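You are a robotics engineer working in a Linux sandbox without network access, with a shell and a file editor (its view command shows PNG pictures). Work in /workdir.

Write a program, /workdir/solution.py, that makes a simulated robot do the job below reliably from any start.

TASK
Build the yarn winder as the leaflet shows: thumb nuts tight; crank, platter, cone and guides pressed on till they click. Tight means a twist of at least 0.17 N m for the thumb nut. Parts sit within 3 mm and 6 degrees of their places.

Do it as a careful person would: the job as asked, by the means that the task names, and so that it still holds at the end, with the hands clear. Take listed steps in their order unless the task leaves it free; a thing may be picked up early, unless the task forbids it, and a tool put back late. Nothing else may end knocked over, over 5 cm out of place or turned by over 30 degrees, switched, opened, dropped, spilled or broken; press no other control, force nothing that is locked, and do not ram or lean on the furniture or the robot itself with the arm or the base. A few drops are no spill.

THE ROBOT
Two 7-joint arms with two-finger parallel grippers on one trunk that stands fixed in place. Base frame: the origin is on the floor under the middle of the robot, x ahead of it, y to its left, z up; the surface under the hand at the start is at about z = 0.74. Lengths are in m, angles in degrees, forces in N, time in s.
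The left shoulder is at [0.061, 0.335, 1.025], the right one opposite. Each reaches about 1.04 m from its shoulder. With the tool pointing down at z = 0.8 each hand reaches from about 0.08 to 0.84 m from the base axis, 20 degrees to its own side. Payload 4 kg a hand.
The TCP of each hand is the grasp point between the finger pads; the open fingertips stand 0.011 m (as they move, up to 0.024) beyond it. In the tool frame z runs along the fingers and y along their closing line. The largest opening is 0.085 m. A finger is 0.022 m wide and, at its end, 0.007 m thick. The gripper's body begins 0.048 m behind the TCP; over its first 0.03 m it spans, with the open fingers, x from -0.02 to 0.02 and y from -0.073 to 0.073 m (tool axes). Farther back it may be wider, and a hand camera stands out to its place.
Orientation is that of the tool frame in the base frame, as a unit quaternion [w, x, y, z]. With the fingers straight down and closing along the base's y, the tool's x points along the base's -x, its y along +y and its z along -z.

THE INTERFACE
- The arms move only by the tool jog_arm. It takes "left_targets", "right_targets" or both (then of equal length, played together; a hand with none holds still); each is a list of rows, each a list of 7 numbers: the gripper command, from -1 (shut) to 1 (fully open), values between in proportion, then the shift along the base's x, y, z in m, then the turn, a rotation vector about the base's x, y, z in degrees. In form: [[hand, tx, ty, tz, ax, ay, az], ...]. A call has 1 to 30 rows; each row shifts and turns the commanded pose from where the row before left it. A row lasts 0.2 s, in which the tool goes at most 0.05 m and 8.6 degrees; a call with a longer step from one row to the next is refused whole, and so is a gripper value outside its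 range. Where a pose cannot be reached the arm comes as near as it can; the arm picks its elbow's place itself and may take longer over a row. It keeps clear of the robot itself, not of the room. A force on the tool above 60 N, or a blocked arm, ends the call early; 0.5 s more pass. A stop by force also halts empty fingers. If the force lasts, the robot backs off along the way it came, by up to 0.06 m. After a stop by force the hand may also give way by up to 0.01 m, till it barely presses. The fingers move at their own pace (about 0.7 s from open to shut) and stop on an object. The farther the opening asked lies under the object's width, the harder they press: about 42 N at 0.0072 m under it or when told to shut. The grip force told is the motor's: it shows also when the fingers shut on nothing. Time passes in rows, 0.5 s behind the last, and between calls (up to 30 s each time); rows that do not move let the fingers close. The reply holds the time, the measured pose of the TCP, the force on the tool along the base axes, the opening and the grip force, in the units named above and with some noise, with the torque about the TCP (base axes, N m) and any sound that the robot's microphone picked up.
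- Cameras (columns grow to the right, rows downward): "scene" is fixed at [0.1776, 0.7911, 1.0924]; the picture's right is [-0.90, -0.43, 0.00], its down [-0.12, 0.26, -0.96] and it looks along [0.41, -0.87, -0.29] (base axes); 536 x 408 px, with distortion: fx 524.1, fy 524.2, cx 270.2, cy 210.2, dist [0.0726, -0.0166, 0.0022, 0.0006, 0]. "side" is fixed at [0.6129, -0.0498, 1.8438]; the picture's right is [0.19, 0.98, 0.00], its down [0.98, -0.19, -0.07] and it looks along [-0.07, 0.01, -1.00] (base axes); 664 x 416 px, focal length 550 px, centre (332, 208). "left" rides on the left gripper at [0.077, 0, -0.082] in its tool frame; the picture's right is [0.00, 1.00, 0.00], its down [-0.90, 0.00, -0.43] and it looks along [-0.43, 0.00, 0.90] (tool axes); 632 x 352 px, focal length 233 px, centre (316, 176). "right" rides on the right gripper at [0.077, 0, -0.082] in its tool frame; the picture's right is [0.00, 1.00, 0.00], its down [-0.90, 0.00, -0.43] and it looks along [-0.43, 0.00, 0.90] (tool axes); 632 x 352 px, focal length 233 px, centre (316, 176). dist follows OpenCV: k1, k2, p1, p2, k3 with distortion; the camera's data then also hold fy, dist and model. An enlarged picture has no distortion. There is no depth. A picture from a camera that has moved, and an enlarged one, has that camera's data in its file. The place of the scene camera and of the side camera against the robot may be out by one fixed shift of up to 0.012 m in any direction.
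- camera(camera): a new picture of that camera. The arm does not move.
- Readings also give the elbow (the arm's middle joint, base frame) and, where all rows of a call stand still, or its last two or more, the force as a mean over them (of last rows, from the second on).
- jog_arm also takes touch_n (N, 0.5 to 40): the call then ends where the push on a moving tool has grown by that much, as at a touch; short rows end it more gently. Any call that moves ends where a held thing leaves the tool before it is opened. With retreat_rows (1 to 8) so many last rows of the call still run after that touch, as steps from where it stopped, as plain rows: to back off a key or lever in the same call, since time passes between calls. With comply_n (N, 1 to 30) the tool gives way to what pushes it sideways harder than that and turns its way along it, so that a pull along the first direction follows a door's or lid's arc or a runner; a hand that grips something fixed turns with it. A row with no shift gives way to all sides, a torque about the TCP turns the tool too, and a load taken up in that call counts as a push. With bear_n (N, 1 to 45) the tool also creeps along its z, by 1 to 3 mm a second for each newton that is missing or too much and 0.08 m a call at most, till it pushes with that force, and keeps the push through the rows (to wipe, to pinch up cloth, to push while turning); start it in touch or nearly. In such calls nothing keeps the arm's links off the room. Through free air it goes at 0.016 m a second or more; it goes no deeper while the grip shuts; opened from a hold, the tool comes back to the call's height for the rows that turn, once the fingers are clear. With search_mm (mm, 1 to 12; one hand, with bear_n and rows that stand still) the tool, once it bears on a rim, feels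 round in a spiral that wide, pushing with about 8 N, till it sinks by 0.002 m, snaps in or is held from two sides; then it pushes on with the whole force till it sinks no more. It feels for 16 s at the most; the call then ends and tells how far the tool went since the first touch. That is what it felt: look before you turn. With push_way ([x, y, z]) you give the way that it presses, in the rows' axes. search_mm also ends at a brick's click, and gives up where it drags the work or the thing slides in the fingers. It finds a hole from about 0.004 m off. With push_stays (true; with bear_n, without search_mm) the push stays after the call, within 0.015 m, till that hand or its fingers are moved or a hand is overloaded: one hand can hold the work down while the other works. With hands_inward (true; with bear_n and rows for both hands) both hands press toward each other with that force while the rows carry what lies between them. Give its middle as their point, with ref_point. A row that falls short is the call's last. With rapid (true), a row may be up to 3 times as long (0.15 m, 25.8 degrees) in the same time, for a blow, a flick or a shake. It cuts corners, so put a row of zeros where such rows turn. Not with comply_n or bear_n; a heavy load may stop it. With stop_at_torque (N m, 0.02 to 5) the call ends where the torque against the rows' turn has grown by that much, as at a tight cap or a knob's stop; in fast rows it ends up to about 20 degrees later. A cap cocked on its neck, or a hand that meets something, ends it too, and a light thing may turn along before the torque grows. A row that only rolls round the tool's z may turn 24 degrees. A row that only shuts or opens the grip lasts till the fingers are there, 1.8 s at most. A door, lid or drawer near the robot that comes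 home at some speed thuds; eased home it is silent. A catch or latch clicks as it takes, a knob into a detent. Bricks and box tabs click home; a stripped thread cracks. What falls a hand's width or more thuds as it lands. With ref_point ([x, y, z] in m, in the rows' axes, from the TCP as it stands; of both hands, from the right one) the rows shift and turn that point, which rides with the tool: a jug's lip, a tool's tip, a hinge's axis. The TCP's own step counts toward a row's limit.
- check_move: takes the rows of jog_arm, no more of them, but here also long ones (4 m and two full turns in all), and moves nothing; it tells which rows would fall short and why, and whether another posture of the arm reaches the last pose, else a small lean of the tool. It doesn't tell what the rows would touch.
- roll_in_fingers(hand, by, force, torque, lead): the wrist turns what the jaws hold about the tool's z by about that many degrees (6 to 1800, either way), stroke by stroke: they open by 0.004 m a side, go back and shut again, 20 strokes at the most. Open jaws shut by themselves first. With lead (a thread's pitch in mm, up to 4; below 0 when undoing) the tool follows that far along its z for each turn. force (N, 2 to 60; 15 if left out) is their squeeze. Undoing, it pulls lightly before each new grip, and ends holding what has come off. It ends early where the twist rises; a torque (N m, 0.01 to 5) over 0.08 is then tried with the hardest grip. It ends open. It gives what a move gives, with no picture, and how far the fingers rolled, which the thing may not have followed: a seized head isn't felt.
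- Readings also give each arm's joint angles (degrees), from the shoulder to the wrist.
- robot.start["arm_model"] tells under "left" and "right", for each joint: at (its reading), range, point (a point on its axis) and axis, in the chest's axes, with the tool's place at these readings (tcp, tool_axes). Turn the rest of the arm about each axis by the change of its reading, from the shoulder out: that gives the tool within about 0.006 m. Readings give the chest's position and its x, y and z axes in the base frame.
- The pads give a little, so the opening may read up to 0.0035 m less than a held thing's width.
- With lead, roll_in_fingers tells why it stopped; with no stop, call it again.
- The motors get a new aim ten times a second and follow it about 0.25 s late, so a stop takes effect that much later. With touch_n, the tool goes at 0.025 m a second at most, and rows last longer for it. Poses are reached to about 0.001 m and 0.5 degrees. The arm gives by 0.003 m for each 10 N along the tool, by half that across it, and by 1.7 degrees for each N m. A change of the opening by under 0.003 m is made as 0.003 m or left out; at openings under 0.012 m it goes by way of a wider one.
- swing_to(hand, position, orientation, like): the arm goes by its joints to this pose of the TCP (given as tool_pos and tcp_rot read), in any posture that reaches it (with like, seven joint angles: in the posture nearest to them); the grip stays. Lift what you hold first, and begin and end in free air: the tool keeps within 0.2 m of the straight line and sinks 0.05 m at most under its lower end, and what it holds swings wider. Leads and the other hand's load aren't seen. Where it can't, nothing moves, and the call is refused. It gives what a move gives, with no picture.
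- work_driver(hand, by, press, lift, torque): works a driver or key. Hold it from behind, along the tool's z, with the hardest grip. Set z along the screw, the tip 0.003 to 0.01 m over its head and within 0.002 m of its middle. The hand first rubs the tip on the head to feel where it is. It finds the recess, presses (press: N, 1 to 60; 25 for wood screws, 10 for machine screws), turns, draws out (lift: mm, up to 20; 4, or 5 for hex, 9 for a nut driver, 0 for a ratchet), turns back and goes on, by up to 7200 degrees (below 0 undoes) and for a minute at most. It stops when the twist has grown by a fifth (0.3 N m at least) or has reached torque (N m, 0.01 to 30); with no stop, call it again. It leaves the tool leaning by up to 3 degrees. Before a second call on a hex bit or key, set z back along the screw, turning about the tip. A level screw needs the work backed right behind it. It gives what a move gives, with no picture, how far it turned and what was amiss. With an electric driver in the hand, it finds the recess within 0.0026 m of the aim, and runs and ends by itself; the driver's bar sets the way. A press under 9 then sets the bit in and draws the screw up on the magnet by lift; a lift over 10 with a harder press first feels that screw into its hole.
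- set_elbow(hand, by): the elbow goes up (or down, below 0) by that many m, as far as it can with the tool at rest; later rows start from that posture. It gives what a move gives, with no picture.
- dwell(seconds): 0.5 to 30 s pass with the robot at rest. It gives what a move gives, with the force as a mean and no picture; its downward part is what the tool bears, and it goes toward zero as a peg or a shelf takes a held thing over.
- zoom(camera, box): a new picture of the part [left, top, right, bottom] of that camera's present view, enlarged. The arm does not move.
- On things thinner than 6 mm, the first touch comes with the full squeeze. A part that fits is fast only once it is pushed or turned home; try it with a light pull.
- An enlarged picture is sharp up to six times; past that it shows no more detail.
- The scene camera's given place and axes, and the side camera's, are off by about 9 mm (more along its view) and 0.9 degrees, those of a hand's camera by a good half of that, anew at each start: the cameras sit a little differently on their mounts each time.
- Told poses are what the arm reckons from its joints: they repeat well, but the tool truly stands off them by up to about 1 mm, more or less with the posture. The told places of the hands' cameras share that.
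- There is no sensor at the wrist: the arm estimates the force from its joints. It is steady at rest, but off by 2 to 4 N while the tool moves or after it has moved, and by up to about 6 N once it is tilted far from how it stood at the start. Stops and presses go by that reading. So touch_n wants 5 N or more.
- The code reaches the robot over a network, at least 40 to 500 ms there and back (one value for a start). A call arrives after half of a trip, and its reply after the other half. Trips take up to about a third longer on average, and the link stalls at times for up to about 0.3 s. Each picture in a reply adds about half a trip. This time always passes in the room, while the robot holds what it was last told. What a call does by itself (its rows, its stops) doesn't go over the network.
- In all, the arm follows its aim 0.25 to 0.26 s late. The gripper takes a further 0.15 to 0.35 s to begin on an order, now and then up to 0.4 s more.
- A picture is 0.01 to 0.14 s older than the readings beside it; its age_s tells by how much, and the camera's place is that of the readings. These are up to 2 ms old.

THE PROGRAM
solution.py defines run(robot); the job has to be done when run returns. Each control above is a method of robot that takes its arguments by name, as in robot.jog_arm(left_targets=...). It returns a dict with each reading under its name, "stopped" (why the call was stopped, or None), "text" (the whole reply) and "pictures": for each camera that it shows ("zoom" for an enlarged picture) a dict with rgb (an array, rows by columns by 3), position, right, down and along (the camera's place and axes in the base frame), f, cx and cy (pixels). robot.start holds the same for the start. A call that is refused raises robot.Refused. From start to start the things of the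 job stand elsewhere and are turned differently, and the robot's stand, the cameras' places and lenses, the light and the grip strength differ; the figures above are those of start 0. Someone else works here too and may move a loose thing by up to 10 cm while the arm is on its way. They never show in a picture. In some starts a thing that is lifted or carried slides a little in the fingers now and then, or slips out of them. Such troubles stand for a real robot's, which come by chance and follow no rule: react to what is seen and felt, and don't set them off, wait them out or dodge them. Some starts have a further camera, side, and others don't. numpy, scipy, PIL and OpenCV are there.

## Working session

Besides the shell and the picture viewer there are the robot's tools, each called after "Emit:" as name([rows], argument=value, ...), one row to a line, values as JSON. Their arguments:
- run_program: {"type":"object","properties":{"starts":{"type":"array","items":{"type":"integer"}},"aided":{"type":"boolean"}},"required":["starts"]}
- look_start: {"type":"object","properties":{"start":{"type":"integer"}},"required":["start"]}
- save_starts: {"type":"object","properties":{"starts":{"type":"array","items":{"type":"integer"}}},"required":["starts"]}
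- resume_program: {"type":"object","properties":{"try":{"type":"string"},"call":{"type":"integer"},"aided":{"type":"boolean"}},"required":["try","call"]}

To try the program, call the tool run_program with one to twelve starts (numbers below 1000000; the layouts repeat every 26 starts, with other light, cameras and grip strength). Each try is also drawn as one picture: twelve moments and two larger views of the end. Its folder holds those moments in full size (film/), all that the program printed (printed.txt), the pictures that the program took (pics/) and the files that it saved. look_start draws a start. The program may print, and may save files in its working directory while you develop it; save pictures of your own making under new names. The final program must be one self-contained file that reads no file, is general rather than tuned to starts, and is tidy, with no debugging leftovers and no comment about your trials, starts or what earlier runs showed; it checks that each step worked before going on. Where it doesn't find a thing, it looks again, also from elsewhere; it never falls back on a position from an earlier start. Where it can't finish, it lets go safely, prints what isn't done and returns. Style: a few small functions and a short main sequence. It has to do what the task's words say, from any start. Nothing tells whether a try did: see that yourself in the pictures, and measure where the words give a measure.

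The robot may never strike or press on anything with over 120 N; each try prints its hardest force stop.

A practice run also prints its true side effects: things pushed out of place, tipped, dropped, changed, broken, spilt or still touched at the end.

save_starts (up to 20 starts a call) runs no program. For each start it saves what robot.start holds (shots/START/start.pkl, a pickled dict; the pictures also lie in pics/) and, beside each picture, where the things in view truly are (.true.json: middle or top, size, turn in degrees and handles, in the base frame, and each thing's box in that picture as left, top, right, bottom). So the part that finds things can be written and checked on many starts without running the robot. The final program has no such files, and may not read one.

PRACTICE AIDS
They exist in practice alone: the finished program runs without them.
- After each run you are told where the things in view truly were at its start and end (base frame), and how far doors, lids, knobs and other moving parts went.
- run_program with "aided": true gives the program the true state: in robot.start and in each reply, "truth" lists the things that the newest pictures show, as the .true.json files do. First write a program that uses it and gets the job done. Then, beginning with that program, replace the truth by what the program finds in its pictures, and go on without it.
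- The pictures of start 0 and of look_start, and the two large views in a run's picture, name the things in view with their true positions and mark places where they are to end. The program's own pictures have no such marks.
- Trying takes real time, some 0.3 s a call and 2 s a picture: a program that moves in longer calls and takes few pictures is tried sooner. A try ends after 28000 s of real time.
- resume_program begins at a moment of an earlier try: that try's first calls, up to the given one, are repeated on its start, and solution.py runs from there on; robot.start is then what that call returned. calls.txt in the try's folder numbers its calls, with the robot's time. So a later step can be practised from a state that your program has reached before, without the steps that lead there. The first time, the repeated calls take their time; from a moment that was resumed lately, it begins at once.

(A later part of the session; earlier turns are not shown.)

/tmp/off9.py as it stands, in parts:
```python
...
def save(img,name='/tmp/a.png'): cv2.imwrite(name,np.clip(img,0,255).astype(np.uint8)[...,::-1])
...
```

Emit:
run_program(starts=[79,81,82,83,84,85])

```text
start 79: the program ran to its end; ended at 1913 s after 633 calls; force stops 0; side effects: none; picture: runs/036_start79/film.png
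truly, at the start (base frame, m): large gear middle [0.498, -0.298, 0.775], turned 48.0 degrees; idler gear middle [0.725, 0.109, 0.76], turned 112.0 degrees; small gear middle [0.507, 0.109, 0.775], turned -102.0 degrees; gear plate middle [0.723, -0.098, 0.765], turned -90.0 degrees; thumb nut middle [0.603, 0.174, 0.757], turned 166.0 degrees; yarn guide middle [0.683, 0.285, 0.803], turned -90.0 degrees; thumb nut middle [0.644, -0.42, 0.757], turned -155.0 degrees; yarn guide middle [0.683, -0.465, 0.803], turned -90.0 degrees; crank middle [0.562, -0.389, 0.761], turned -174.0 degrees; platter middle [0.458, 0.008, 0.759], turned 156.0 degrees; winding cone middle [0.715, -0.27, 0.768], turned 67.0 degrees; winder base middle [0.588, -0.09, 0.779], turned -90.0 degrees; pink tray middle [0.558, -0.645, 0.751], turned 0.0 degrees; yarn winder board middle [0.623, -0.09, 0.753], turned -90.0 degrees
truly, at the end (base frame, m): large gear middle [0.588, -0.15, 0.793], turned 60.0 degrees; idler gear middle [0.589, -0.093, 0.778], turned 90.0 degrees; small gear middle [0.589, -0.053, 0.793], turned -121.0 degrees; gear plate middle [0.589, -0.109, 0.792], turned -90.0 degrees; thumb nut middle [0.589, -0.012, 0.802], turned 132.0 degrees; yarn guide middle [0.625, 0.032, 0.807], turned 177.0 degrees; thumb nut middle [0.589, -0.204, 0.802], turned -141.0 degrees; yarn guide middle [0.553, 0.032, 0.807], turned -146.0 degrees; crank middle [0.588, -0.172, 0.831], turned -90.0 degrees; platter middle [0.589, -0.053, 0.825], turned 168.0 degrees; winding cone middle [0.589, -0.053, 0.871], turned -84.0 degrees; pink tray middle [0.558, -0.645, 0.751], turned 0.0 degrees
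Setback: the fingers did not close on the platter.
Setback: the far yarn guide does not go on.
Setback: the right arm was stopped: stopped (right hand): the held thing left the tool; the commanded pose is now the measured one.
The yarn winder is built.

start 81: the program ran to its end; ended at 1254 s after 458 calls; force stops 0; side effects: none; picture: runs/036_start81/film.png
truly, at the start (base frame, m): large gear middle [0.476, -0.159, 0.775], turned -151.0 degrees; idler gear middle [0.755, 0.371, 0.76], turned -121.0 degrees; small gear middle [0.486, 0.038, 0.775], turned -171.0 degrees; gear plate middle [0.723, 0.052, 0.765], turned -90.0 degrees; thumb nut middle [0.639, 0.372, 0.757], turned 59.0 degrees; yarn guide middle [0.683, 0.435, 0.803], turned -90.0 degrees; thumb nut middle [0.62, -0.307, 0.757], turned 25.0 degrees; yarn guide middle [0.683, -0.315, 0.803], turned -90.0 degrees; crank middle [0.545, -0.311, 0.761], turned 126.0 degrees; platter middle [0.46, 0.207, 0.759], turned -9.0 degrees; winding cone middle [0.688, -0.123, 0.768], turned -173.0 degrees; pink tray middle [0.558, -0.495, 0.751], turned 0.0 degrees; winder base middle [0.588, 0.06, 0.779], turned -90.0 degrees; yarn winder board middle [0.623, 0.06, 0.753], turned -90.0 degrees
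truly, at the end (base frame, m): large gear middle [0.589, -0.001, 0.793], turned -146.0 degrees; idler gear middle [0.589, 0.058, 0.778], turned -170.0 degrees; small gear middle [0.589, 0.097, 0.793], turned -180.0 degrees; gear plate middle [0.589, 0.042, 0.792], turned -90.0 degrees; thumb nut middle [0.589, 0.138, 0.802], turned -5.0 degrees; yarn guide middle [0.625, 0.182, 0.807], turned -118.0 degrees; thumb nut middle [0.589, -0.054, 0.802], turned 18.0 degrees; yarn guide middle [0.553, 0.182, 0.807], turned -43.0 degrees; crank middle [0.588, -0.022, 0.831], turned -91.0 degrees; platter middle [0.589, 0.097, 0.825], turned -19.0 degrees; winding cone middle [0.589, 0.097, 0.871], turned -59.0 degrees; pincushion middle [0.328, -0.7, 0.757], turned -90.0 degrees; pink tray middle [0.558, -0.495, 0.751], turned 0.0 degrees
The yarn winder is built.

start 82: the program ran to its end; ended at 1284 s after 460 calls; force stops 0; side effects: none; picture: runs/036_start82/film.png
truly, at the start (base frame, m): large gear middle [0.516, -0.305, 0.774], turned 123.0 degrees; idler gear middle [0.644, 0.385, 0.76], turned -87.0 degrees; small gear middle [0.599, 0.202, 0.775], turned 31.0 degrees; gear plate middle [0.773, -0.048, 0.765], turned -90.0 degrees; thumb nut middle [0.672, 0.246, 0.757], turned -164.0 degrees; yarn guide middle [0.733, 0.335, 0.803], turned -90.0 degrees; thumb nut middle [0.658, -0.356, 0.757], turned 77.0 degrees; yarn guide middle [0.733, -0.415, 0.803], turned -90.0 degrees; crank middle [0.641, -0.407, 0.761], turned -108.0 degrees; platter middle [0.564, 0.29, 0.769], turned 42.0 degrees; winding cone middle [0.781, -0.227, 0.768], turned 98.0 degrees; winder base middle [0.638, -0.04, 0.779], turned -90.0 degrees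; yarn winder board middle [0.673, -0.04, 0.753], turned -90.0 degrees
truly, at the end (base frame, m): large gear middle [0.638, -0.1, 0.793], turned -163.0 degrees; idler gear middle [0.638, -0.043, 0.778], turned -168.0 degrees; small gear middle [0.639, -0.003, 0.793], turned -33.0 degrees; gear plate middle [0.639, -0.059, 0.792], turned -90.0 degrees; thumb nut middle [0.638, 0.038, 0.802], turned 148.0 degrees; yarn guide middle [0.675, 0.082, 0.807], turned -85.0 degrees; thumb nut middle [0.638, -0.154, 0.802], turned 121.0 degrees; yarn guide middle [0.603, 0.082, 0.807], turned -17.0 degrees; crank middle [0.638, -0.122, 0.831], turned -90.0 degrees; platter middle [0.639, -0.003, 0.825], turned 8.0 degrees; winding cone middle [0.639, -0.003, 0.871], turned -157.0 degrees; pink tray middle [0.608, -0.595, 0.751], turned 0.0 degrees; pincushion middle [0.378, -0.8, 0.757], turned -90.0 degrees
The yarn winder is built.

start 83: the program ran to its end; ended at 1272 s after 432 calls; force stops 0; side effects: none; picture: runs/036_start83/film.png
truly, at the start (base frame, m): large gear middle [0.494, -0.214, 0.775], turned -28.0 degrees; idler gear middle [0.627, 0.462, 0.755], turned 5.0 degrees; small gear middle [0.551, 0.278, 0.775], turned 9.0 degrees; gear plate middle [0.723, 0.002, 0.765], turned -90.0 degrees; thumb nut middle [0.713, 0.272, 0.757], turned -141.0 degrees; yarn guide middle [0.683, 0.385, 0.803], turned -90.0 degrees; thumb nut middle [0.722, -0.239, 0.757], turned 43.0 degrees; yarn guide middle [0.683, -0.365, 0.803], turned -90.0 degrees; crank middle [0.548, -0.302, 0.761], turned -11.0 degrees; platter middle [0.476, 0.271, 0.769], turned -76.0 degrees; winding cone middle [0.7, -0.156, 0.768], turned 126.0 degrees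; winder base middle [0.588, 0.01, 0.779], turned -90.0 degrees; yarn winder board middle [0.623, 0.01, 0.753], turned -90.0 degrees; yarn winder leaflet middle [0.87, 0.01, 0.873], turned -90.0 degrees; pink tray middle [0.558, -0.545, 0.751], turned 0.0 degrees
truly, at the end (base frame, m): large gear middle [0.588, -0.05, 0.793], turned -11.0 degrees; idler gear middle [0.588, 0.007, 0.778], turned -94.0 degrees; small gear middle [0.588, 0.047, 0.793], turned -2.0 degrees; gear plate middle [0.589, -0.008, 0.792], turned -90.0 degrees; thumb nut middle [0.589, 0.088, 0.802], turned 168.0 degrees; yarn guide middle [0.625, 0.132, 0.807], turned -104.0 degrees; thumb nut middle [0.588, -0.104, 0.802], turned 60.0 degrees; yarn guide middle [0.553, 0.132, 0.807], turned -29.0 degrees; crank middle [0.588, -0.072, 0.831], turned -90.0 degrees; platter middle [0.588, 0.047, 0.825], turned -102.0 degrees; winding cone middle [0.588, 0.047, 0.871], turned -101.0 degrees; pink tray middle [0.558, -0.545, 0.751], turned 0.0 degrees; pincushion middle [0.328, -0.75, 0.757], turned -90.0 degrees
Setback: the small gear is not where it should be.
The yarn winder is built.

start 84: the program ran to its end; ended at 1251 s after 439 calls; force stops 0; side effects: none; picture: runs/036_start84/film.png
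truly, at the start (base frame, m): large gear middle [0.462, -0.207, 0.773], turned -167.0 degrees; idler gear middle [0.772, 0.339, 0.76], turned 28.0 degrees; small gear middle [0.514, 0.228, 0.775], turned 70.0 degrees; gear plate middle [0.723, 0.002, 0.765], turned -90.0 degrees; thumb nut middle [0.616, 0.451, 0.749], turned -112.0 degrees; yarn guide middle [0.683, 0.385, 0.803], turned -90.0 degrees; thumb nut middle [0.619, -0.282, 0.757], turned -78.0 degrees; yarn guide middle [0.683, -0.365, 0.803], turned -90.0 degrees; crank middle [0.524, -0.37, 0.761], turned -71.0 degrees; platter middle [0.52, 0.393, 0.769], turned -75.0 degrees; winding cone middle [0.695, -0.176, 0.768], turned 75.0 degrees; winder base middle [0.588, 0.01, 0.779], turned -90.0 degrees; yarn winder board middle [0.623, 0.01, 0.753], turned -90.0 degrees; pink tray middle [0.558, -0.545, 0.751], turned 0.0 degrees
truly, at the end (base frame, m): large gear middle [0.588, -0.05, 0.793], turned -178.0 degrees; idler gear middle [0.588, 0.008, 0.778], turned -14.0 degrees; small gear middle [0.589, 0.047, 0.793], turned 62.0 degrees; gear plate middle [0.589, -0.008, 0.792], turned -90.0 degrees; thumb nut middle [0.589, 0.088, 0.802], turned 153.0 degrees; yarn guide middle [0.625, 0.132, 0.807], turned -111.0 degrees; thumb nut middle [0.588, -0.104, 0.802], turned -73.0 degrees; yarn guide middle [0.553, 0.132, 0.807], turned -54.0 degrees; crank middle [0.588, -0.072, 0.831], turned -90.0 degrees; platter middle [0.589, 0.047, 0.825], turned -110.0 degrees; winding cone middle [0.589, 0.047, 0.871], turned -98.0 degrees; pink tray middle [0.558, -0.545, 0.751], turned 0.0 degrees; pincushion middle [0.328, -0.75, 0.757], turned -90.0 degrees
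The yarn winder is built.

start 85: the program ran to its end; ended at 1312 s after 432 calls; force stops 0; side effects: none; picture: runs/036_start85/film.png
truly, at the start (base frame, m): large gear middle [0.575, -0.223, 0.775], turned -18.0 degrees; idler gear middle [0.841, 0.301, 0.755], turned -80.0 degrees; small gear middle [0.536, -0.077, 0.775], turned 52.0 degrees; gear plate middle [0.773, 0.002, 0.765], turned -90.0 degrees; thumb nut middle [0.671, 0.374, 0.757], turned -16.0 degrees; yarn guide middle [0.733, 0.385, 0.803], turned -90.0 degrees; thumb nut middle [0.746, -0.314, 0.757], turned -166.0 degrees; yarn guide middle [0.733, -0.365, 0.803], turned -90.0 degrees; crank middle [0.601, -0.398, 0.761], turned -96.0 degrees; platter middle [0.566, 0.308, 0.769], turned 142.0 degrees; winding cone middle [0.777, -0.206, 0.768], turned 128.0 degrees; winder base middle [0.638, 0.01, 0.779], turned -90.0 degrees; pink tray middle [0.608, -0.545, 0.751], turned 0.0 degrees; yarn winder board middle [0.673, 0.01, 0.753], turned -90.0 degrees
truly, at the end (base frame, m): large gear middle [0.638, -0.05, 0.793], turned 3.0 degrees; idler gear middle [0.638, 0.007, 0.778], turned -143.0 degrees; small gear middle [0.639, 0.047, 0.793], turned 59.0 degrees; gear plate middle [0.639, -0.008, 0.792], turned -90.0 degrees; thumb nut middle [0.639, 0.088, 0.802], turned -63.0 degrees; yarn guide middle [0.675, 0.132, 0.807], turned -95.0 degrees; thumb nut middle [0.638, -0.104, 0.802], turned 155.0 degrees; yarn guide middle [0.603, 0.132, 0.807], turned -46.0 degrees; crank middle [0.638, -0.072, 0.831], turned -91.0 degrees; platter middle [0.639, 0.047, 0.825], turned 119.0 degrees; winding cone middle [0.639, 0.047, 0.871], turned -108.0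 degrees; pincushion middle [0.378, -0.75, 0.757], turned -90.0 degrees; pink tray middle [0.608, -0.545, 0.751], turned 0.0 degrees
The yarn winder is built.
```

```bash
cd /workdir && cmp solution.py dev/bak/final_v14.py && echo same && for d in runs/035_start* runs/036_start*; do echo "== $d"; cat $d/printed.txt; done; ls runs/036_start79; head -5 runs/036_start79/calls.txt
```

```text
same
== runs/035_start71
The yarn winder is built.
== runs/035_start72
Setback: the right arm was stopped: stopped in row 5 (right hand): the held thing left the tool; the commanded pose is now the measured one.
Setback: the right arm was stopped: stopped in row 3 (right hand): the held thing left the tool; the commanded pose is now the measured one.
The yarn winder is built.
== runs/035_start75
Setback: the fingers did not close on the platter.
The yarn winder is built.
== runs/035_start76
Setback: the far yarn guide does not go on.
The yarn winder is built.
== runs/035_start77
Setback: the left arm was stopped: stopped (left hand): the held thing left the tool; the commanded pose is now the measured one.
Setback: the left thumb nut is not where it should be.
Setback: the left arm was stopped: stopped in row 5 (left hand): the held thing left the tool; the commanded pose is now the measured one.
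The yarn winder is built.
== runs/035_start78
The yarn winder is built.
== runs/036_start79
Setback: the fingers did not close on the platter.
Setback: the far yarn guide does not go on.
Setback: the right arm was stopped: stopped (right hand): the held thing left the tool; the commanded pose is now the measured one.
The yarn winder is built.
== runs/036_start81
The yarn winder is built.
== runs/036_start82
The yarn winder is built.
== runs/036_start83
Setback: the small gear is not where it should be.
The yarn winder is built.
== runs/036_start84
The yarn winder is built.
== runs/036_start85
The yarn winder is built.
calls.txt
film
film.png
pics
printed.txt
solution.py
1 6.7 s swing_to
2 12.1 s swing_to
3 17.8 s swing_to
4 19.3 s dwell
5 19.8 s camera
```

View /workdir/runs/036_start79/film.png

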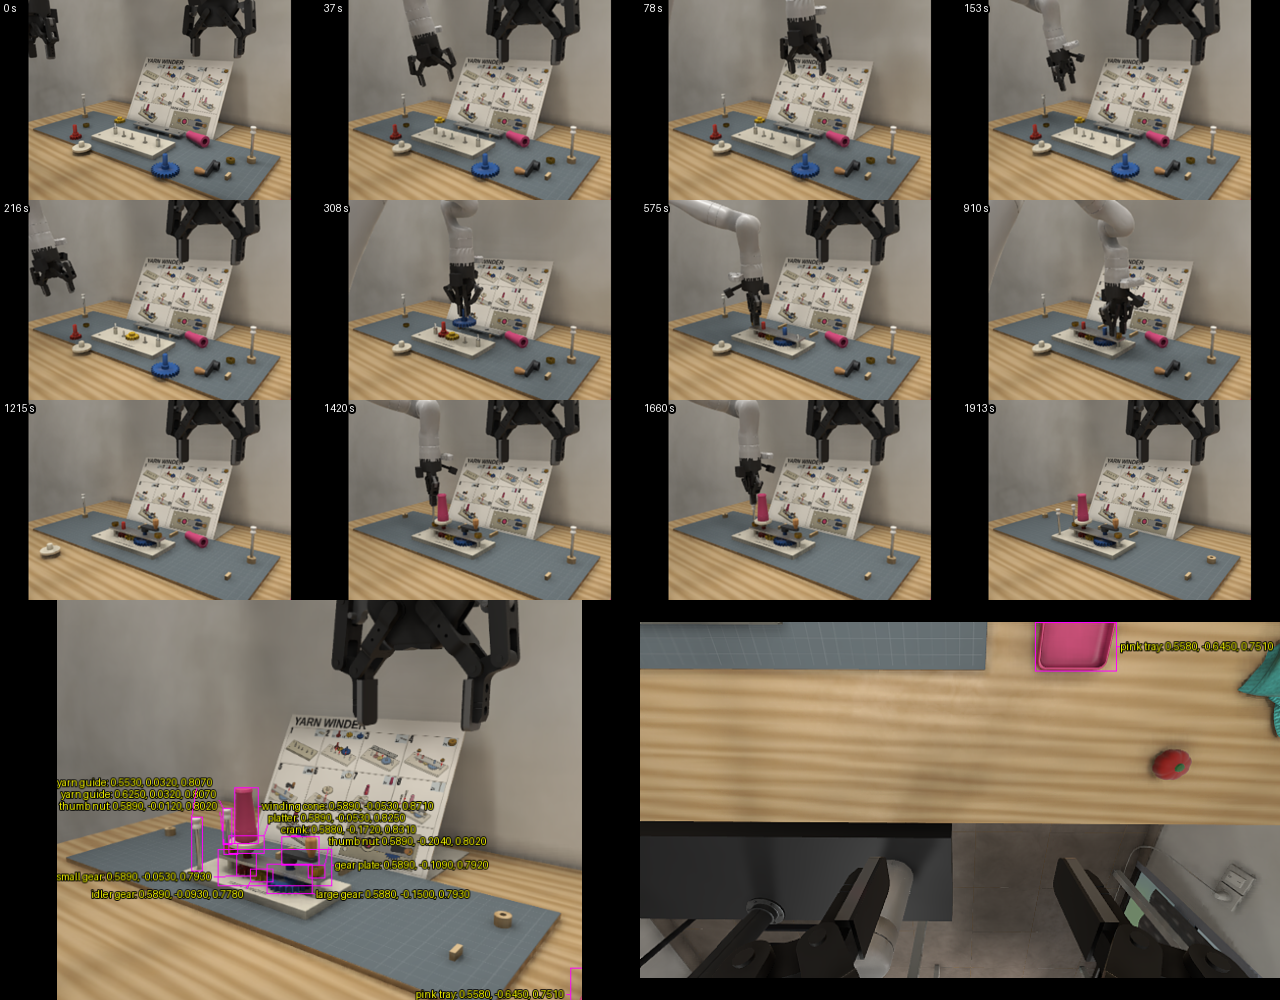

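```bash
cd /workdir && grep -n "^def \|^class " solution.py | sed -n 1,200p; grep -n "does not go on\|click" solution.py
```

```text
23:class Failure(Exception):
27:class Setback(Failure):
33:def frame(shift=(0, 0, 0), turn=(0, 0, 0)):
41:def spin(degrees):
45:def pitch(degrees):
49:def nudged(pose, shift=(0, 0, 0), turn=(0, 0, 0)):
54:def turn_between(start, end):
58:def tilt(pose):
62:def heading(vector):
66:def wrapped(angle, period=360):
70:def apply(pose, points):
74:def lathe(*profile, x=0, y=0):
80:def block(xs, ys, zs):
84:def slab(half_outline, zs):
89:class Hull:
100:def clearance(points, hulls, enough=0.04):
110:def skin(solid, spacing):
142:class Grip:
152:class Side:
159:class Part:
196:def tipped(*angles):
200:def rolled(*angles):
204:def place(x, y, z, angle=0):
208:def gear(name, colour, teeth, y, stands, shaft=True):
222:def gear_plate():
231:def thumb_nut(name, y):
238:def crank():
249:def platter():
257:def winding_cone():
264:def yarn_guide(name, x):
271:def kit():
304:class View:
379:def camera_pose(picture):
384:def read(image, pixels):
389:def rim(view, solid):
403:def contour(view, pose, solids, others):
410:def behind_base(view, points):
416:def steep(sight):
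421:def outline(view, part, pose, fine=True):
436:def edges(view, part, points, normals, reach):
458:def refine(part, pose, views, reaches=(3, 2, 1.5, 1, 1), slack=(20, 30), fine=True):
483:def agreement(part, pose, views):
504:def fingertip(opening):
509:def fingers(opening):
519:def hand_skin(opening):
528:class Hand:
671:def spot_base(view):
694:def balance(hand, views, base_pose=np.eye(4)):
703:def spot_pads(hand, views):
714:def calibrate(hand, views):
753:def support(points):
759:def hulls(parts):
763:def spot_leaflet(views):
771:def haunts(part, views, taken):
787:def edge_map(view, part):
801:def thinned(points, count):
805:def scan(part, turn, spots, maps):
827:def circle(radius, step=9 * MM):
832:def tumbles(part):
838:def guesses(part, rests, views, taken):
855:def colour_match(part, pose, views):
872:def hollowness(part, pose, views):
883:def showing(points, views):
889:def fit(part, pose, views):
899:def sunk(part, pose):
905:def credit(part, pose, views, obstacles):
916:def settle(part, guess, views, obstacles):
929:def search(bench, part, views, least):
946:def apart(part, pose, other):
959:class Hold:
970:def backed(tool, distance=STAND_OFF):
974:def raised(pose, height):
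979:def holds(part):
996:def room(tool, hold, obstacles):
1006:def easiest(hand, options, hold, obstacles, limit=np.inf):
1027:def spun(part, pose):
1033:def failures(part, tool):
1038:def plan(part, goals, hands, obstacles):
1053:def openness(point, obstacles):
1059:def stopovers(part, obstacles):
1077:def upright(point, opening, angle):
1082:def slides(part, fixed, obstacles):
1096:def plan_shove(part, hands, fixed, obstacles):
1119:class Bench:
1235:def close_look(hand, part, pose):
1239:def follow(part, guesses, view, slack):
1253:def confirm(hand, part, pose):
1268:def gauge(hand):
1283:def pinch(bench, part, hand, pose, hold):
1304:def take(bench, part, hand, pose, hold):
1310:def carry(bench, hand, goals, height):
1320:def lower(hand, goal, height):
1330:def let_go(hand):
1338:def set_down(bench, hand):
1346:def shove(bench, part):
1363:def fetch(bench, part, goals):
1385:def is_crank(part):
1389:def seats(bench, part):
1401:def askew(part):
1406:def off_seat(part):
1411:def sight_base(hand):
1420:def probes(hand, goal):
1430:def insert(bench, hand, goals):
1454:def press(hand):
1463:def put_on(bench, part):
1477:def reach_down(bench, point, opening):
1491:def tighten(bench, nut):
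1507:def swivel(bench, crank):
1520:def click_home(bench, part):
1531:def install(bench, part):
1549:def come_clear(bench):
1566:def persist(bench, step, *arguments):
1578:def get_bearings(bench):
1583:def withdraw(bench):
1588:def run(robot):
541:        self.clicked = False
569:        self.clicked |= any(sound in str(self.reading.get("heard")) for sound in ("snap", "click"))
1451:        raise Setback(f"the {part.name} does not go on")
1455:    """Push straight down, harder each time, till a click is heard."""
1458:        if not hand.clicked:
1460:    return hand.clicked
1464:    """Fetch a part and leave it on its seat; with the fingers upright, one that clicks is pressed home at once."""
1467:    hand.clicked = False
1472:    part.fast = part.fastening == "snap" and hand.clicked
1514:    hand.clicked = False
1520:def click_home(bench, part):
1524:    hand.clicked = False
1539:        fasten = tighten if part.fastening == "thread" else swivel if is_crank(part) else click_home
```

```bash
cd /workdir && awk '$2>1120' runs/036_start79/calls.txt | awk '{printf "%s:%s:%s  ", $1,$2,$4} NR%8==0{print ""}'; echo; ls runs/036_start79/pics | grep png | tail -60 | tr '\n' ' '; ls runs/036_start79/film
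```

```text
313:1120.2:swing_to  314:1121.7:dwell  315:1122.2:zoom  316:1131.4:swing_to  317:1132.9:dwell  318:1133.4:camera  319:1136.9:swing_to  320:1138.3:dwell  
321:1138.8:camera  322:1143.7:swing_to  323:1145.2:dwell  324:1145.7:camera  325:1150.7:swing_to  326:1152.2:dwell  327:1152.7:camera  328:1155.8:swing_to  
329:1158.4:swing_to  330:1161.2:swing_to  331:1162.7:dwell  332:1163.2:camera  333:1166.6:swing_to  334:1168.1:dwell  335:1168.6:camera  336:1173.5:swing_to  
337:1174.9:dwell  338:1175.4:camera  339:1180.4:swing_to  340:1181.9:dwell  341:1182.4:camera  342:1215.0:swing_to  343:1217.6:swing_to  344:1220.1:swing_to  
345:1221.6:dwell  346:1222.1:zoom  347:1228.9:swing_to  348:1230.4:dwell  349:1230.9:zoom  350:1235.6:swing_to  351:1236.8:jog_arm  352:1237.3:zoom  
353:1240.0:jog_arm  354:1241.3:jog_arm  355:1244.3:jog_arm  356:1246.3:jog_arm  357:1248.5:jog_arm  358:1249.0:zoom  359:1252.0:swing_to  360:1254.5:swing_to  
361:1256.5:jog_arm  362:1257.0:zoom  363:1257.9:camera  364:1259.7:jog_arm  365:1263.3:jog_arm  366:1267.9:jog_arm  367:1269.7:jog_arm  368:1271.5:jog_arm  
369:1273.7:jog_arm  370:1274.1:zoom  371:1277.3:swing_to  372:1280.0:swing_to  373:1285.2:swing_to  374:1286.8:dwell  375:1287.2:zoom  376:1293.8:swing_to  
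377:1295.4:dwell  378:1295.8:zoom  379:1303.3:swing_to  380:1304.5:jog_arm  381:1305.0:zoom  382:1307.4:jog_arm  383:1308.8:jog_arm  384:1312.0:jog_arm  
385:1313.8:jog_arm  386:1316.2:jog_arm  387:1316.8:zoom  388:1320.0:jog_arm  389:1323.8:swing_to  390:1327.3:swing_to  391:1329.3:jog_arm  392:1331.3:jog_arm  
393:1331.7:zoom  394:1332.6:camera  395:1334.2:jog_arm  396:1338.6:jog_arm  397:1340.9:jog_arm  398:1342.7:jog_arm  399:1344.6:jog_arm  400:1345.2:zoom  
401:1347.5:jog_arm  402:1351.7:swing_to  403:1355.9:swing_to  404:1357.2:jog_arm  405:1359.6:jog_arm  406:1361.6:jog_arm  407:1365.1:jog_arm  408:1370.0:jog_arm  
409:1371.8:jog_arm  410:1374.1:jog_arm  411:1374.6:zoom  412:1377.5:swing_to  413:1380.1:swing_to  414:1382.8:swing_to  415:1384.3:dwell  416:1384.8:zoom  
417:1391.4:swing_to  418:1393.1:dwell  419:1393.6:zoom  420:1399.4:swing_to  421:1400.7:jog_arm  422:1401.2:zoom  423:1403.7:jog_arm  424:1405.1:jog_arm  
425:1408.1:jog_arm  426:1410.3:jog_arm  427:1412.5:jog_arm  428:1412.9:zoom  429:1415.6:swing_to  430:1417.6:jog_arm  431:1418.0:zoom  432:1419.6:camera  
433:1421.5:jog_arm  434:1424.2:jog_arm  435:1425.6:jog_arm  436:1427.0:jog_arm  437:1429.8:jog_arm  438:1431.2:jog_arm  439:1432.5:jog_arm  440:1435.2:jog_arm  
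441:1436.6:jog_arm  442:1438.0:jog_arm  443:1440.9:jog_arm  444:1442.3:jog_arm  445:1443.6:jog_arm  446:1446.3:jog_arm  447:1447.7:jog_arm  448:1449.1:jog_arm  
449:1451.8:jog_arm  450:1453.2:jog_arm  451:1454.5:jog_arm  452:1457.4:jog_arm  453:1458.8:jog_arm  454:1460.3:jog_arm  455:1462.8:jog_arm  456:1464.2:jog_arm  
457:1465.7:jog_arm  458:1468.4:jog_arm  459:1469.8:jog_arm  460:1471.4:jog_arm  461:1474.1:jog_arm  462:1475.5:jog_arm  463:1477.2:jog_arm  464:1480.1:jog_arm  
465:1481.5:jog_arm  466:1482.9:jog_arm  467:1485.7:jog_arm  468:1487.1:jog_arm  469:1488.7:jog_arm  470:1491.6:jog_arm  471:1493.1:jog_arm  472:1494.7:jog_arm  
473:1497.5:jog_arm  474:1498.8:jog_arm  475:1500.4:jog_arm  476:1503.2:jog_arm  477:1504.7:jog_arm  478:1506.3:jog_arm  479:1509.0:jog_arm  480:1510.5:jog_arm  
481:1511.9:jog_arm  482:1514.8:jog_arm  483:1516.2:jog_arm  484:1517.7:jog_arm  485:1520.8:jog_arm  486:1522.2:jog_arm  487:1523.6:jog_arm  488:1526.6:jog_arm  
489:1528.2:jog_arm  490:1529.6:jog_arm  491:1532.4:jog_arm  492:1549.9:jog_arm  493:1551.5:jog_arm  494:1552.9:jog_arm  495:1555.0:swing_to  496:1557.0:jog_arm  
497:1558.5:jog_arm  498:1562.6:jog_arm  499:1564.5:jog_arm  500:1566.4:jog_arm  501:1568.3:jog_arm  502:1570.1:jog_arm  503:1571.6:jog_arm  504:1575.5:swing_to  
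505:1577.0:dwell  506:1577.4:zoom  507:1584.1:swing_to  508:1585.5:dwell  509:1586.0:zoom  510:1593.4:swing_to  511:1594.7:jog_arm  512:1595.2:zoom  
513:1597.9:jog_arm  514:1599.3:jog_arm  515:1602.2:jog_arm  516:1604.2:jog_arm  517:1606.6:jog_arm  518:1607.1:zoom  519:1608.8:jog_arm  520:1613.7:swing_to  
521:1618.3:swing_to  522:1619.7:jog_arm  523:1621.6:jog_arm  524:1622.1:zoom  525:1622.9:camera  526:1624.7:jog_arm  527:1628.4:jog_arm  528:1630.6:jog_arm  
529:1632.3:jog_arm  530:1634.7:jog_arm  531:1635.2:zoom  532:1637.9:jog_arm  533:1642.5:swing_to  534:1647.0:swing_to  535:1648.6:jog_arm  536:1650.9:jog_arm  
537:1652.8:jog_arm  538:1656.1:jog_arm  539:1660.5:jog_arm  540:1662.3:jog_arm  541:1664.5:jog_arm  542:1665.0:zoom  543:1668.0:swing_to  544:1670.5:swing_to  
545:1675.8:swing_to  546:1677.2:dwell  547:1677.7:zoom  548:1685.1:swing_to  549:1686.5:dwell  550:1687.0:zoom  551:1692.2:swing_to  552:1693.4:jog_arm  
553:1693.9:zoom  554:1696.3:jog_arm  555:1697.7:jog_arm  556:1700.7:jog_arm  557:1702.6:jog_arm  558:1704.8:jog_arm  559:1705.2:zoom  560:1707.8:jog_arm  
561:1709.7:swing_to  562:1712.0:jog_arm  563:1717.0:swing_to  564:1718.5:dwell  565:1718.9:camera  566:1722.3:swing_to  567:1723.8:dwell  568:1724.3:camera  
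569:1729.3:swing_to  570:1730.8:dwell  571:1731.3:camera  572:1736.4:swing_to  573:1737.9:dwell  574:1738.4:camera  575:1742.9:swing_to  576:1746.6:swing_to  
577:1750.2:swing_to  578:1751.7:dwell  579:1752.2:camera  580:1755.6:swing_to  581:1757.1:dwell  582:1757.6:camera  583:1762.5:swing_to  584:1764.0:dwell  
585:1764.5:camera  586:1769.5:swing_to  587:1771.1:dwell  588:1771.5:camera  589:1789.1:swing_to  590:1794.2:swing_to  591:1795.7:dwell  592:1796.2:zoom  
593:1802.8:swing_to  594:1804.3:dwell  595:1804.9:zoom  596:1824.3:swing_to  597:1830.0:swing_to  598:1831.1:jog_arm  599:1831.6:zoom  600:1834.0:jog_arm  
601:1835.4:jog_arm  602:1838.6:jog_arm  603:1840.6:jog_arm  604:1842.8:jog_arm  605:1843.2:zoom  606:1845.8:jog_arm  607:1852.2:swing_to  608:1859.2:swing_to  
609:1861.1:jog_arm  610:1863.1:jog_arm  611:1863.6:zoom  612:1865.5:camera  613:1867.3:jog_arm  614:1871.0:jog_arm  615:1873.2:jog_arm  616:1875.1:jog_arm  
617:1877.5:jog_arm  618:1878.0:zoom  619:1880.1:jog_arm  620:1883.2:swing_to  621:1886.4:swing_to  622:1887.8:jog_arm  623:1890.3:jog_arm  624:1892.3:jog_arm  
625:1895.5:jog_arm  626:1899.5:jog_arm  627:1901.4:jog_arm  628:1903.6:jog_arm  629:1904.0:zoom  630:1905.9:jog_arm  631:1907.3:jog_arm  632:1910.1:swing_to  
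633:1912.8:swing_to  
346_zoom.png 359_zoom.png 362_zoom.png 366_left.png 369_left.png 372_left.png 375_left.png 380_right.png 383_right.png 386_right.png 389_right.png 395_zoom.png 398_zoom.png 401_zoom.png 407_zoom.png 411_zoom.png 412_left.png 419_zoom.png 425_zoom.png 428_zoom.png 431_zoom.png 437_zoom.png 443_zoom.png 444_right.png 450_zoom.png 462_zoom.png 467_zoom.png 470_zoom.png 473_zoom.png 479_zoom.png 482_zoom.png 483_left.png 560_zoom.png 563_zoom.png 566_zoom.png 572_zoom.png 578_zoom.png 579_left.png 585_zoom.png 597_zoom.png 602_zoom.png 605_zoom.png 608_zoom.png 614_zoom.png 620_right.png 623_right.png 626_right.png 629_right.png 635_left.png 638_left.png 641_left.png 644_left.png 648_zoom.png 651_zoom.png 655_zoom.png 662_zoom.png 668_zoom.png 669_right.png 675_zoom.png 686_zoom.png 00_0s.png
01_37s.png
02_78s.png
03_153s.png
04_216s.png
05_308s.png
06_575s.png
07_910s.png
08_1215s.png
09_1420s.png
10_1660s.png
11_1913s.png
```

```bash
cd /workdir && sed -n 1262,1598p solution.py
```

```text
    found = follow(part, guesses, close_look(hand, part, pose), slack)
    part.pose = pose if found is None else found
    if found is None:
        raise Setback(f"the {part.name} is not where it should be")


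def gauge(hand):
    """Measure how the load sits in the fingers, keeping near the last measure if it still fits. Returns how far it had shifted."""
    part, before = hand.load, inv(hand.hold.pose)
    if not hand.holding:
        raise Setback(f"the {part.name} is not in the fingers")
    view = close_look(hand, part, hand.pose @ before)
    slips = sorted(product((0, -5, 5), (0, 5, -5, 10), (0, -5, 5, -10, 10)), key=norm)
    slack = (1, 1) if agreement(part, view.tool @ before, [view]) > 0.7 else (5, 5)
    found = follow(part, [view.tool @ place(x, 0, z) @ pitch(2 * turn) @ before for x, z, turn in slips], view, slack)
    if found is None:
        raise Setback(f"the {part.name} does not sit in the fingers as it should")
    hand.hold = replace(hand.hold, pose=inv(found) @ view.tool)
    return apart(part, view.tool @ before, found)


def pinch(bench, part, hand, pose, hold):
    """Check from close by that the part lies at this pose, then close the fingers on it."""
    part.misses.append((pose, pose @ hold.pose))
    bench.travel(hand, backed(pose @ hold.pose))
    hand.move(pause=1)
    confirm(hand, part, pose)
    tool = part.pose @ hold.pose
    if room(tool, hold, bench.obstacles(but=part)) < -MM:
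        raise Setback(f"the {part.name} needs another hold")
    hand.open_to(hold.spread)
    hand.move(backed(tool, 0.03), pause=1)
    if hand.jog(tool, stride=0.003, touch_n=TOUCH) and norm((hand.pose - tool)[:3, 3]) > 2.5 * MM:
        raise Setback(f"the fingers met something on their way to the {part.name}")
    hand.open_to(0)
    if abs(hand.opening - hold.width) > 6:
        hand.open_to(hold.spread)
        raise Setback(f"the fingers did not close on the {part.name}")
    part.misses.clear()
    hand.load, hand.hold = part, replace(hold, pose=inv(part.pose) @ hand.pose)


def take(bench, part, hand, pose, hold):
    pinch(bench, part, hand, pose, hold)
    hand.move(raised(hand.pose, STAND_OFF), stride=0.01, pause=1)
    gauge(hand)


def carry(bench, hand, goals, height):
    """Bring the load to this height over the easiest of the goals, and return that goal."""
    goal = easiest(hand, goals, hand.hold, bench.obstacles(but=hand.load))[1]
    if goal is None:
        raise Setback(f"the {hand.load.name} cannot be put down as it is held")
    bench.travel(hand, raised(goal @ hand.hold.pose, height + 0.025))
    hand.move(raised(goal @ hand.hold.pose, height), stride=0.01, pause=2)
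    return goal


def lower(hand, goal, height):
    """Feel the way down from this height over the goal. Returns how far above it the load stopped."""
    tool = goal @ hand.hold.pose
    hand.move(raised(tool, height), stride=0.003, pause=1)
    hand.jog(raised(tool, -3 * MM), stride=0.0015, touch_n=TOUCH)
    if not hand.holding:
        raise Setback(f"the {hand.load.name} is not in the fingers")
    return (hand.pose - tool)[2, 3]


def let_go(hand):
    """Open the fingers and draw back."""
    hand.load.pose, hand.load = hand.pose @ inv(hand.hold.pose), None
    hand.open_to(hand.hold.spread)
    hand.move(backed(hand.pose), stride=0.015)
    hand.open_to(FULL_OPENING)


def set_down(bench, hand):
    """Leave the load on a free spot of the board or, failing that, where it was taken from."""
    part = hand.load
    goal = carry(bench, hand, stopovers(part, bench.obstacles(but=part)) + [(30, part.pose)], 0.02)
    lower(hand, goal, 0.02)
    let_go(hand)


def shove(bench, part):
    """Push a part that the fingers can't get round out into the open."""
    way = plan_shove(part, bench.hands, bench.obstacles(but=part, loose=False), bench.obstacles(but=part))
    if way is None:
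        part.misses.append((part.pose, part.pose))
        raise Setback(f"the {part.name} can be neither taken nor pushed free")
    hand, first, shift = way
    bench.travel(hand, raised(first, 0.09))
    hand.open_to(0)
    hand.jog(first, stride=0.004, touch_n=TOUCH)
    hand.jog(nudged(hand.pose, shift), stride=0.005, touch_n=20)
    part.pose = nudged(part.pose, (hand.pose - first)[:3, 3] * (1, 1, 0))
    hand.move(nudged(hand.pose, -0.004 * shift / norm(shift)), raised(hand.pose, 0.09), stride=0.015)
    hand.open_to(FULL_OPENING)
    bench.find_parts()


def fetch(bench, part, goals):
    """Get the part into a hand that can put it at one of the goals, if need be by way of free spots."""
    for _ in range(4):
        obstacles = bench.obstacles(but=part)
        direct = plan(part, goals, bench.hands, obstacles)
        way = direct or plan(part, stopovers(part, obstacles), bench.hands, obstacles)
        if way is None:
            shove(bench, part)
        else:
            take(bench, part, *way)
            if direct:
                return way[0]
            set_down(bench, way[0])
        bench.locate(part)
    raise Setback(f"no hold was found for the {part.name}")


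# ---------------------------------------------------------------- assembling

TORQUE = 0.3  # N m, with a margin over the 0.17 that counts as tight


def is_crank(part):
    return part.name == "crank"


def seats(bench, part):
    """The poses in which the part may go on, as options. A gear's teeth must fall between the idler's."""
    idler = bench.parts[0]
    if part.teeth and part is not idler:
        toward = heading((part.seat - idler.pose)[:, 3])
        phase = (180 - idler.teeth * (toward - heading(idler.pose[:, 0]))) / part.teeth
        return spun(part, part.seat @ spin(toward + 180 - phase))
    if is_crank(part):
        return [(abs(angle) / 400, part.seat @ spin(angle)) for angle in range(-165, 181, 15)]
    return spun(part, part.seat)


def askew(part):
    """By how many degrees the part has to turn to point as in the leaflet."""
    return wrapped(heading(part.seat[:, 0]) - heading(part.pose[:, 0]))


def off_seat(part):
    """How far the part is from its seat, however the crank points."""
    return apart(part, part.pose, part.seat @ spin(-askew(part)) if is_crank(part) else part.seat)


def sight_base(hand):
    """Put the hand's bench axes on the base as it is seen from here, which takes out the arm's own error."""
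    view = hand.view()
    view.hide(hand.load.body, view.tool @ inv(hand.hold.pose))
    base = refine(BASE, np.eye(4), [view], (6, 4, 3, 2, 1.5, 1), (2, 0.3))
    if agreement(BASE, base, [view]) > 0.6:
        hand.bench = hand.bench @ frame(base[:3, 3]) @ spin(heading(base[:, 0]))


def probes(hand, goal):
    """Level shifts to try, the likeliest first. They go farthest along the camera's line of sight, which it judges worst."""
    sight = (goal - hand.pose @ hand.camera)[:3, 3]
    ahead = sight * (1, 1, 0) / norm(sight)
    lattice = [(i + j % 2 / 2, 0.87 * j, 0) for i, j in product(range(-6, 7), range(-2, 3))]
    shifts = apply(spin(heading(ahead)), 1.3 * MM * np.array(lattice))
    doubts = norm(shifts - 0.65 * np.outer(shifts @ ahead, ahead), axis=1)
    return shifts[np.argsort(doubts)[:np.sum(doubts < 2.9 * MM)]]


def insert(bench, hand, goals):
    """Put the load on its pin or into its hole. If it doesn't go on at once, try round about, and lastly in a spiral."""
    part = hand.load
    for _ in range(3):
        goal = carry(bench, hand, goals, part.lead_in + HOVER)
        if gauge(hand) < 4 * MM:
            break
    sight_base(hand)
    for shift in probes(hand, goal):
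        aim = nudged(goal, shift)
        short = lower(hand, aim, part.lead_in + HOVER / 2)
        for _ in range(3 if part.teeth else 0):
            if part.play < short < 13 * MM:
                aim = aim @ spin(100 / part.teeth)
                short = lower(hand, aim, 13 * MM)
        if short < part.play:
            return
        hand.move(raised(hand.pose, part.lead_in + HOVER / 2 - short), stride=0.003)
    lower(hand, goal, part.lead_in + HOVER / 2)
    hand.jog(pause=3, bear_n=TOUCH, search_mm=5, push_way=[0, 0, -1])
    if (hand.pose @ inv(hand.hold.pose) - goal)[2, 3] > part.play:
        raise Setback(f"the {part.name} does not go on")


def press(hand):
    """Push straight down, harder each time, till a click is heard."""
    start = hand.pose
    for force, stride in ((20, 0.001), (32, 0.001), (40, 0.002)):
        if not hand.clicked:
            hand.jog(raised(start, -29 * stride), stride=stride, touch_n=force)
    return hand.clicked


def put_on(bench, part):
    """Fetch a part and leave it on its seat; with the fingers upright, one that clicks is pressed home at once."""
    goals = seats(bench, part)
    hand = fetch(bench, part, goals)
    hand.clicked = False
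    insert(bench, hand, goals)
    seated = hand.pose @ inv(hand.hold.pose)  # the fingers may slide on the part as they press
    if part.fastening == "snap" and not is_crank(part) and tilt(hand.pose @ DOWN) < 15:
        press(hand)
    part.fast = part.fastening == "snap" and hand.clicked
    let_go(hand)
    confirm(hand, part, seated)


def reach_down(bench, point, opening):
    """Bring the fingertips to 10 mm over a point, where they have ease and room. Returns the hand and its pose at the point."""
    def cost(hand, tool):
        clear = clearance(apply(raised(tool, 0.01), hand_skin(opening)), obstacles)
        return hand.strain(raised(tool, 0.02)) + 0.5 * (hand is not bench.working) - 100 * clear

    obstacles, tools = bench.obstacles(), [upright(point, opening, angle) for angle in range(0, 360, 15)]
    hand, tool = min(product(bench.hands, tools), key=lambda pair: cost(*pair))
    bench.travel(hand, hand.lifted(tool, tool[2, 3] + STAND_OFF))
    hand.open_to(opening)
    hand.move(raised(tool, 0.01), stride=0.01, pause=1)
    return hand, tool


def tighten(bench, nut):
    """Run a thumb nut down its stud till it resists with the torque twice running."""
    point, opening, resisted = nut.seat[:3, 3] + 9.5 * MM * UP, nut.grips[0].width + 11, 0
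    hand, _ = reach_down(bench, point + 6 * MM * UP, opening)
    for _ in range(8):
        hand.jog(upright(point, opening, heading(-hand.pose[:, 0])), stride=0.003, touch_n=TOUCH)
        stopped = hand.call("roll_in_fingers", hand=hand.name, by=1800, lead=1, torque=TORQUE)
        resisted = resisted + 1 if "torque asked" in str(stopped) else 0
        hand.open_to(opening)
        if resisted == 2:
            break
    nut.fast = resisted == 2
    hand.move(raised(hand.pose, STAND_OFF), stride=0.015)
    hand.open_to(FULL_OPENING)


def swivel(bench, crank):
    """Take the crank by its hub as it sits on the shaft, turn it as the leaflet shows and press it home."""
    def way(hold):
        return np.array([nudged(crank.pose @ hold.pose, turn=angle * UP) for angle in np.linspace(0, askew(crank), 10)])

    hand, hubs = bench.working, [Hold(upright(8 * MM * UP, 24, angle), 24) for angle in (0, 180)]
    pinch(bench, crank, hand, crank.pose, min(hubs, key=lambda hold: hand.strain(way(hold)).max()))
    hand.clicked = False
    hand.move(*way(hand.hold)[1:], pause=2)
    crank.fast = press(hand)
    let_go(hand)


def click_home(bench, part):
    """Press a part that sits loosely on its seat with the shut fingertips."""
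    top = part.corners[norm(part.corners[:, :2], axis=1) < 0.02, 2].max()
    hand, tool = reach_down(bench, apply(part.pose, top * UP), 0)
    hand.clicked = False
    hand.jog(raised(tool, -5 * MM), stride=0.0015, touch_n=TOUCH)
    part.fast = press(hand)
    hand.move(raised(tool, 0.01), hand.lifted(tool, tool[2, 3] + STAND_OFF), stride=0.015)
    hand.open_to(FULL_OPENING)


def install(bench, part):
    """One attempt at a step of the leaflet, from wherever the part is."""
    bench.locate(part)
    if off_seat(part) > part.play + MM:
        put_on(bench, part)
    if off_seat(part) > part.play + 2 * MM:
        raise Setback(f"the {part.name} is not on its seat")
    if part.fastening and not part.fast:
        fasten = tighten if part.fastening == "thread" else swivel if is_crank(part) else click_home
        fasten(bench, part)
        confirm(bench.working, part, part.seat)
        if not part.fast or off_seat(part) > 4 * MM:
            raise Setback(f"the {part.name} is not fast")
    part.done = True


# ---------------------------------------------------------------- the job

def come_clear(bench):
    """Get the fingers empty, open and away from the work."""
    hand = bench.working
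    if hand.holding:
        hand.jog(hand.lifted(hand.pose, hand.pose[2, 3] + 0.03), stride=0.01)
        with suppress(Setback):
            set_down(bench, hand)
    if hand.holding:
        hand.jog(raised(hand.pose, TABLE_Z - hand.pose[2, 3]), stride=0.005, touch_n=TOUCH)
        let_go(hand)
    if hand.load:
        hand.load.pose, hand.load = None, None
    if hand.pose[2, 3] < 0.2:
        hand.jog(backed(hand.pose, 0.03), stride=0.01)
    hand.open_to(FULL_OPENING)


def persist(bench, step, *arguments):
    """Try a step till it works, coming clear after each setback."""
    for attempt in range(10):
        try:
            if attempt:
                come_clear(bench)
            return step(bench, *arguments)
        except Setback as setback:
            print(f"Setback: {setback}.")
    raise Failure("there were too many setbacks")


def get_bearings(bench):
    bench.find_base()
    bench.find_parts([view for hand in bench.hands for view in bench.calibrate(hand)])


def withdraw(bench):
    come_clear(bench)
    bench.park()


def run(robot):
    bench = Bench(robot)
    try:
        persist(bench, get_bearings)
        for part in bench.parts:
            persist(bench, install, part)
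        print("The yarn winder is built.")
    except Failure as failure:
        print(f"Stopping, as {failure}. Not done:", ", ".join(part.name for part in bench.parts if not part.done))
    with suppress(Failure):
        persist(bench, withdraw)
```

```bash
cd /workdir && sed -n 1,22p solution.py; sed -n 255,303p solution.py; python3 - <<'E'
from PIL import Image, ImageDraw
import os
d='runs/036_start79/pics/'
names=['473_zoom.png','479_zoom.png','482_zoom.png','483_left.png','566_zoom.png','572_zoom.png','578_zoom.png','579_left.png']
W,H=480,400
sheet=Image.new('RGB',(W*4,H*2))
for i,n in enumerate(names):
    im=Image.open(d+n).convert('RGB'); im.thumbnail((W,H))
    ImageDraw.Draw(im).text((4,4),n,fill=(255,255,0))
    sheet.paste(im,((i%4)*W,(i//4)*H))
sheet.save('dev/guide79_sheet.png')
E
```

```text
"""Builds the yarn winder in the order of its leaflet.

The hand cameras are calibrated on the winder's base. Each part is then found by its colour, located by
fitting its outline, picked up, measured again in the fingers and set on its seat. A part that lies badly
is first stood up on a free spot. Poses are 4 x 4 matrices in m; the kit's drawings are in mm.
"""
from contextlib import suppress
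from dataclasses import dataclass, field, replace
from functools import cache
from itertools import product

import cv2
import numpy as np
from numpy.linalg import inv, norm
from scipy.optimize import least_squares
from scipy.spatial import ConvexHull
from scipy.spatial.transform import Rotation

MM = 0.001
UP = np.array([0.0, 0.0, 1.0])




def winding_cone():
    body = [lathe((19.1, 0), (19.1, 18.5)), lathe((18.5, 18.5), (13.3, 81.2)),
            lathe((13.3, 81.2), (15.6, 86), (14.8, 87.8), (13.6, 90.1))]
    return Part("winding cone", [PINK], body, [Grip(32, (52, 87)), Grip(36, (20, 50))], place(0, 37, 60), 18 * MM,
                tipped(92, 0), fastening="snap", play=5 * MM)


def yarn_guide(name, x):
    head = [lathe((4.95, 97), (8, 102.5), (8, 105.7), (7.4, 106.8)), lathe((5.9, 86.2), (8, 89.2), (8, 92.1), (4.95, 97))]
    grips = [Grip(16, (88, 105), lean=50), Grip(8, (45, 80))]
    return Part(name, [CREAM, STEEL], head + [lathe((4, 0), (4, 86.2))], grips, place(x, 122, -12), 12 * MM,
                tipped(87.5, 0), paint=[([CREAM, STEEL], head)], fastening="snap", play=5 * MM)


def kit():
    """The parts in the order of the leaflet."""
    return [gear("idler gear", YELLOW, 14, -2.5, tipped(0, 90), shaft=False),
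            gear("small gear", RED, 12, 37, tipped(0, 108)),
            gear("large gear", BLUE, 24, -60, tipped(0, 129)),
            gear_plate(), thumb_nut("left thumb nut", 78), thumb_nut("right thumb nut", -114),
            crank(), platter(), winding_cone(), yarn_guide("far yarn guide", 36), yarn_guide("near yarn guide", -36)]


BASE = Part("base", [CREAM, WHITE], [block((-59.8, 59.8), (-139.8, 139.8), (-1, -0.8))], round=False,
            top=Side(holes=[lathe((4.6, -0.5), x=x, y=122) for x in (-36, 36)]), flanks=[block((-60, 60), (-140, 140), (-16, -1))])

# What stands round the base, from the middle of its top.
TABLE_Z, BOARD_Z = -26 * MM, -16 * MM
LETTERING = block((-54, -41), (-55, 35), (0,))
BOARD = block((-115, 185), (-430, 430), (-60, -16))
LEAFLET = MM * np.array([(x, y, z) for x, z in ((184, -26), (372, 242), (400, 242), (400, -26)) for y in (-220, 220)])
PRINT = MM * np.array([(x, y, z) for x, z in ((228, 25), (385, 242)) for y in (-300, 300)])  # where its pictures may be
FIXTURES = [Hull(solid) for solid in (
    BOARD,
    block((-700, 400), (-900, 900), (-90, -26)),  # table
    block((-60, 60), (-140, 140), (-20, 0)),  # base
    block((-115, 55), (-605, -505), (-30, -4)),  # tray
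    block((-37, -13), (-362, -354), (-20, -4)),  # the crank's rest
    *[block((110, 160), (y - 7, y + 7), (-20, -4)) for y in (-81, 65)],  # the plate's rests
    *[lathe((12, -20), (12, 0), x=95, y=y) for y in (-375, 375)],  # the guides' holders
    *[lathe((4, -5), (4, 20), y=y) for y in (-60, -2.5, 37)],  # pins
    *[lathe((r, -5), (r, z), y=y) for y in (-114, 78) for r, z in ((7, 22), (3, 42))],  # studs
)]


# ---------------------------------------------------------------- seeing
```

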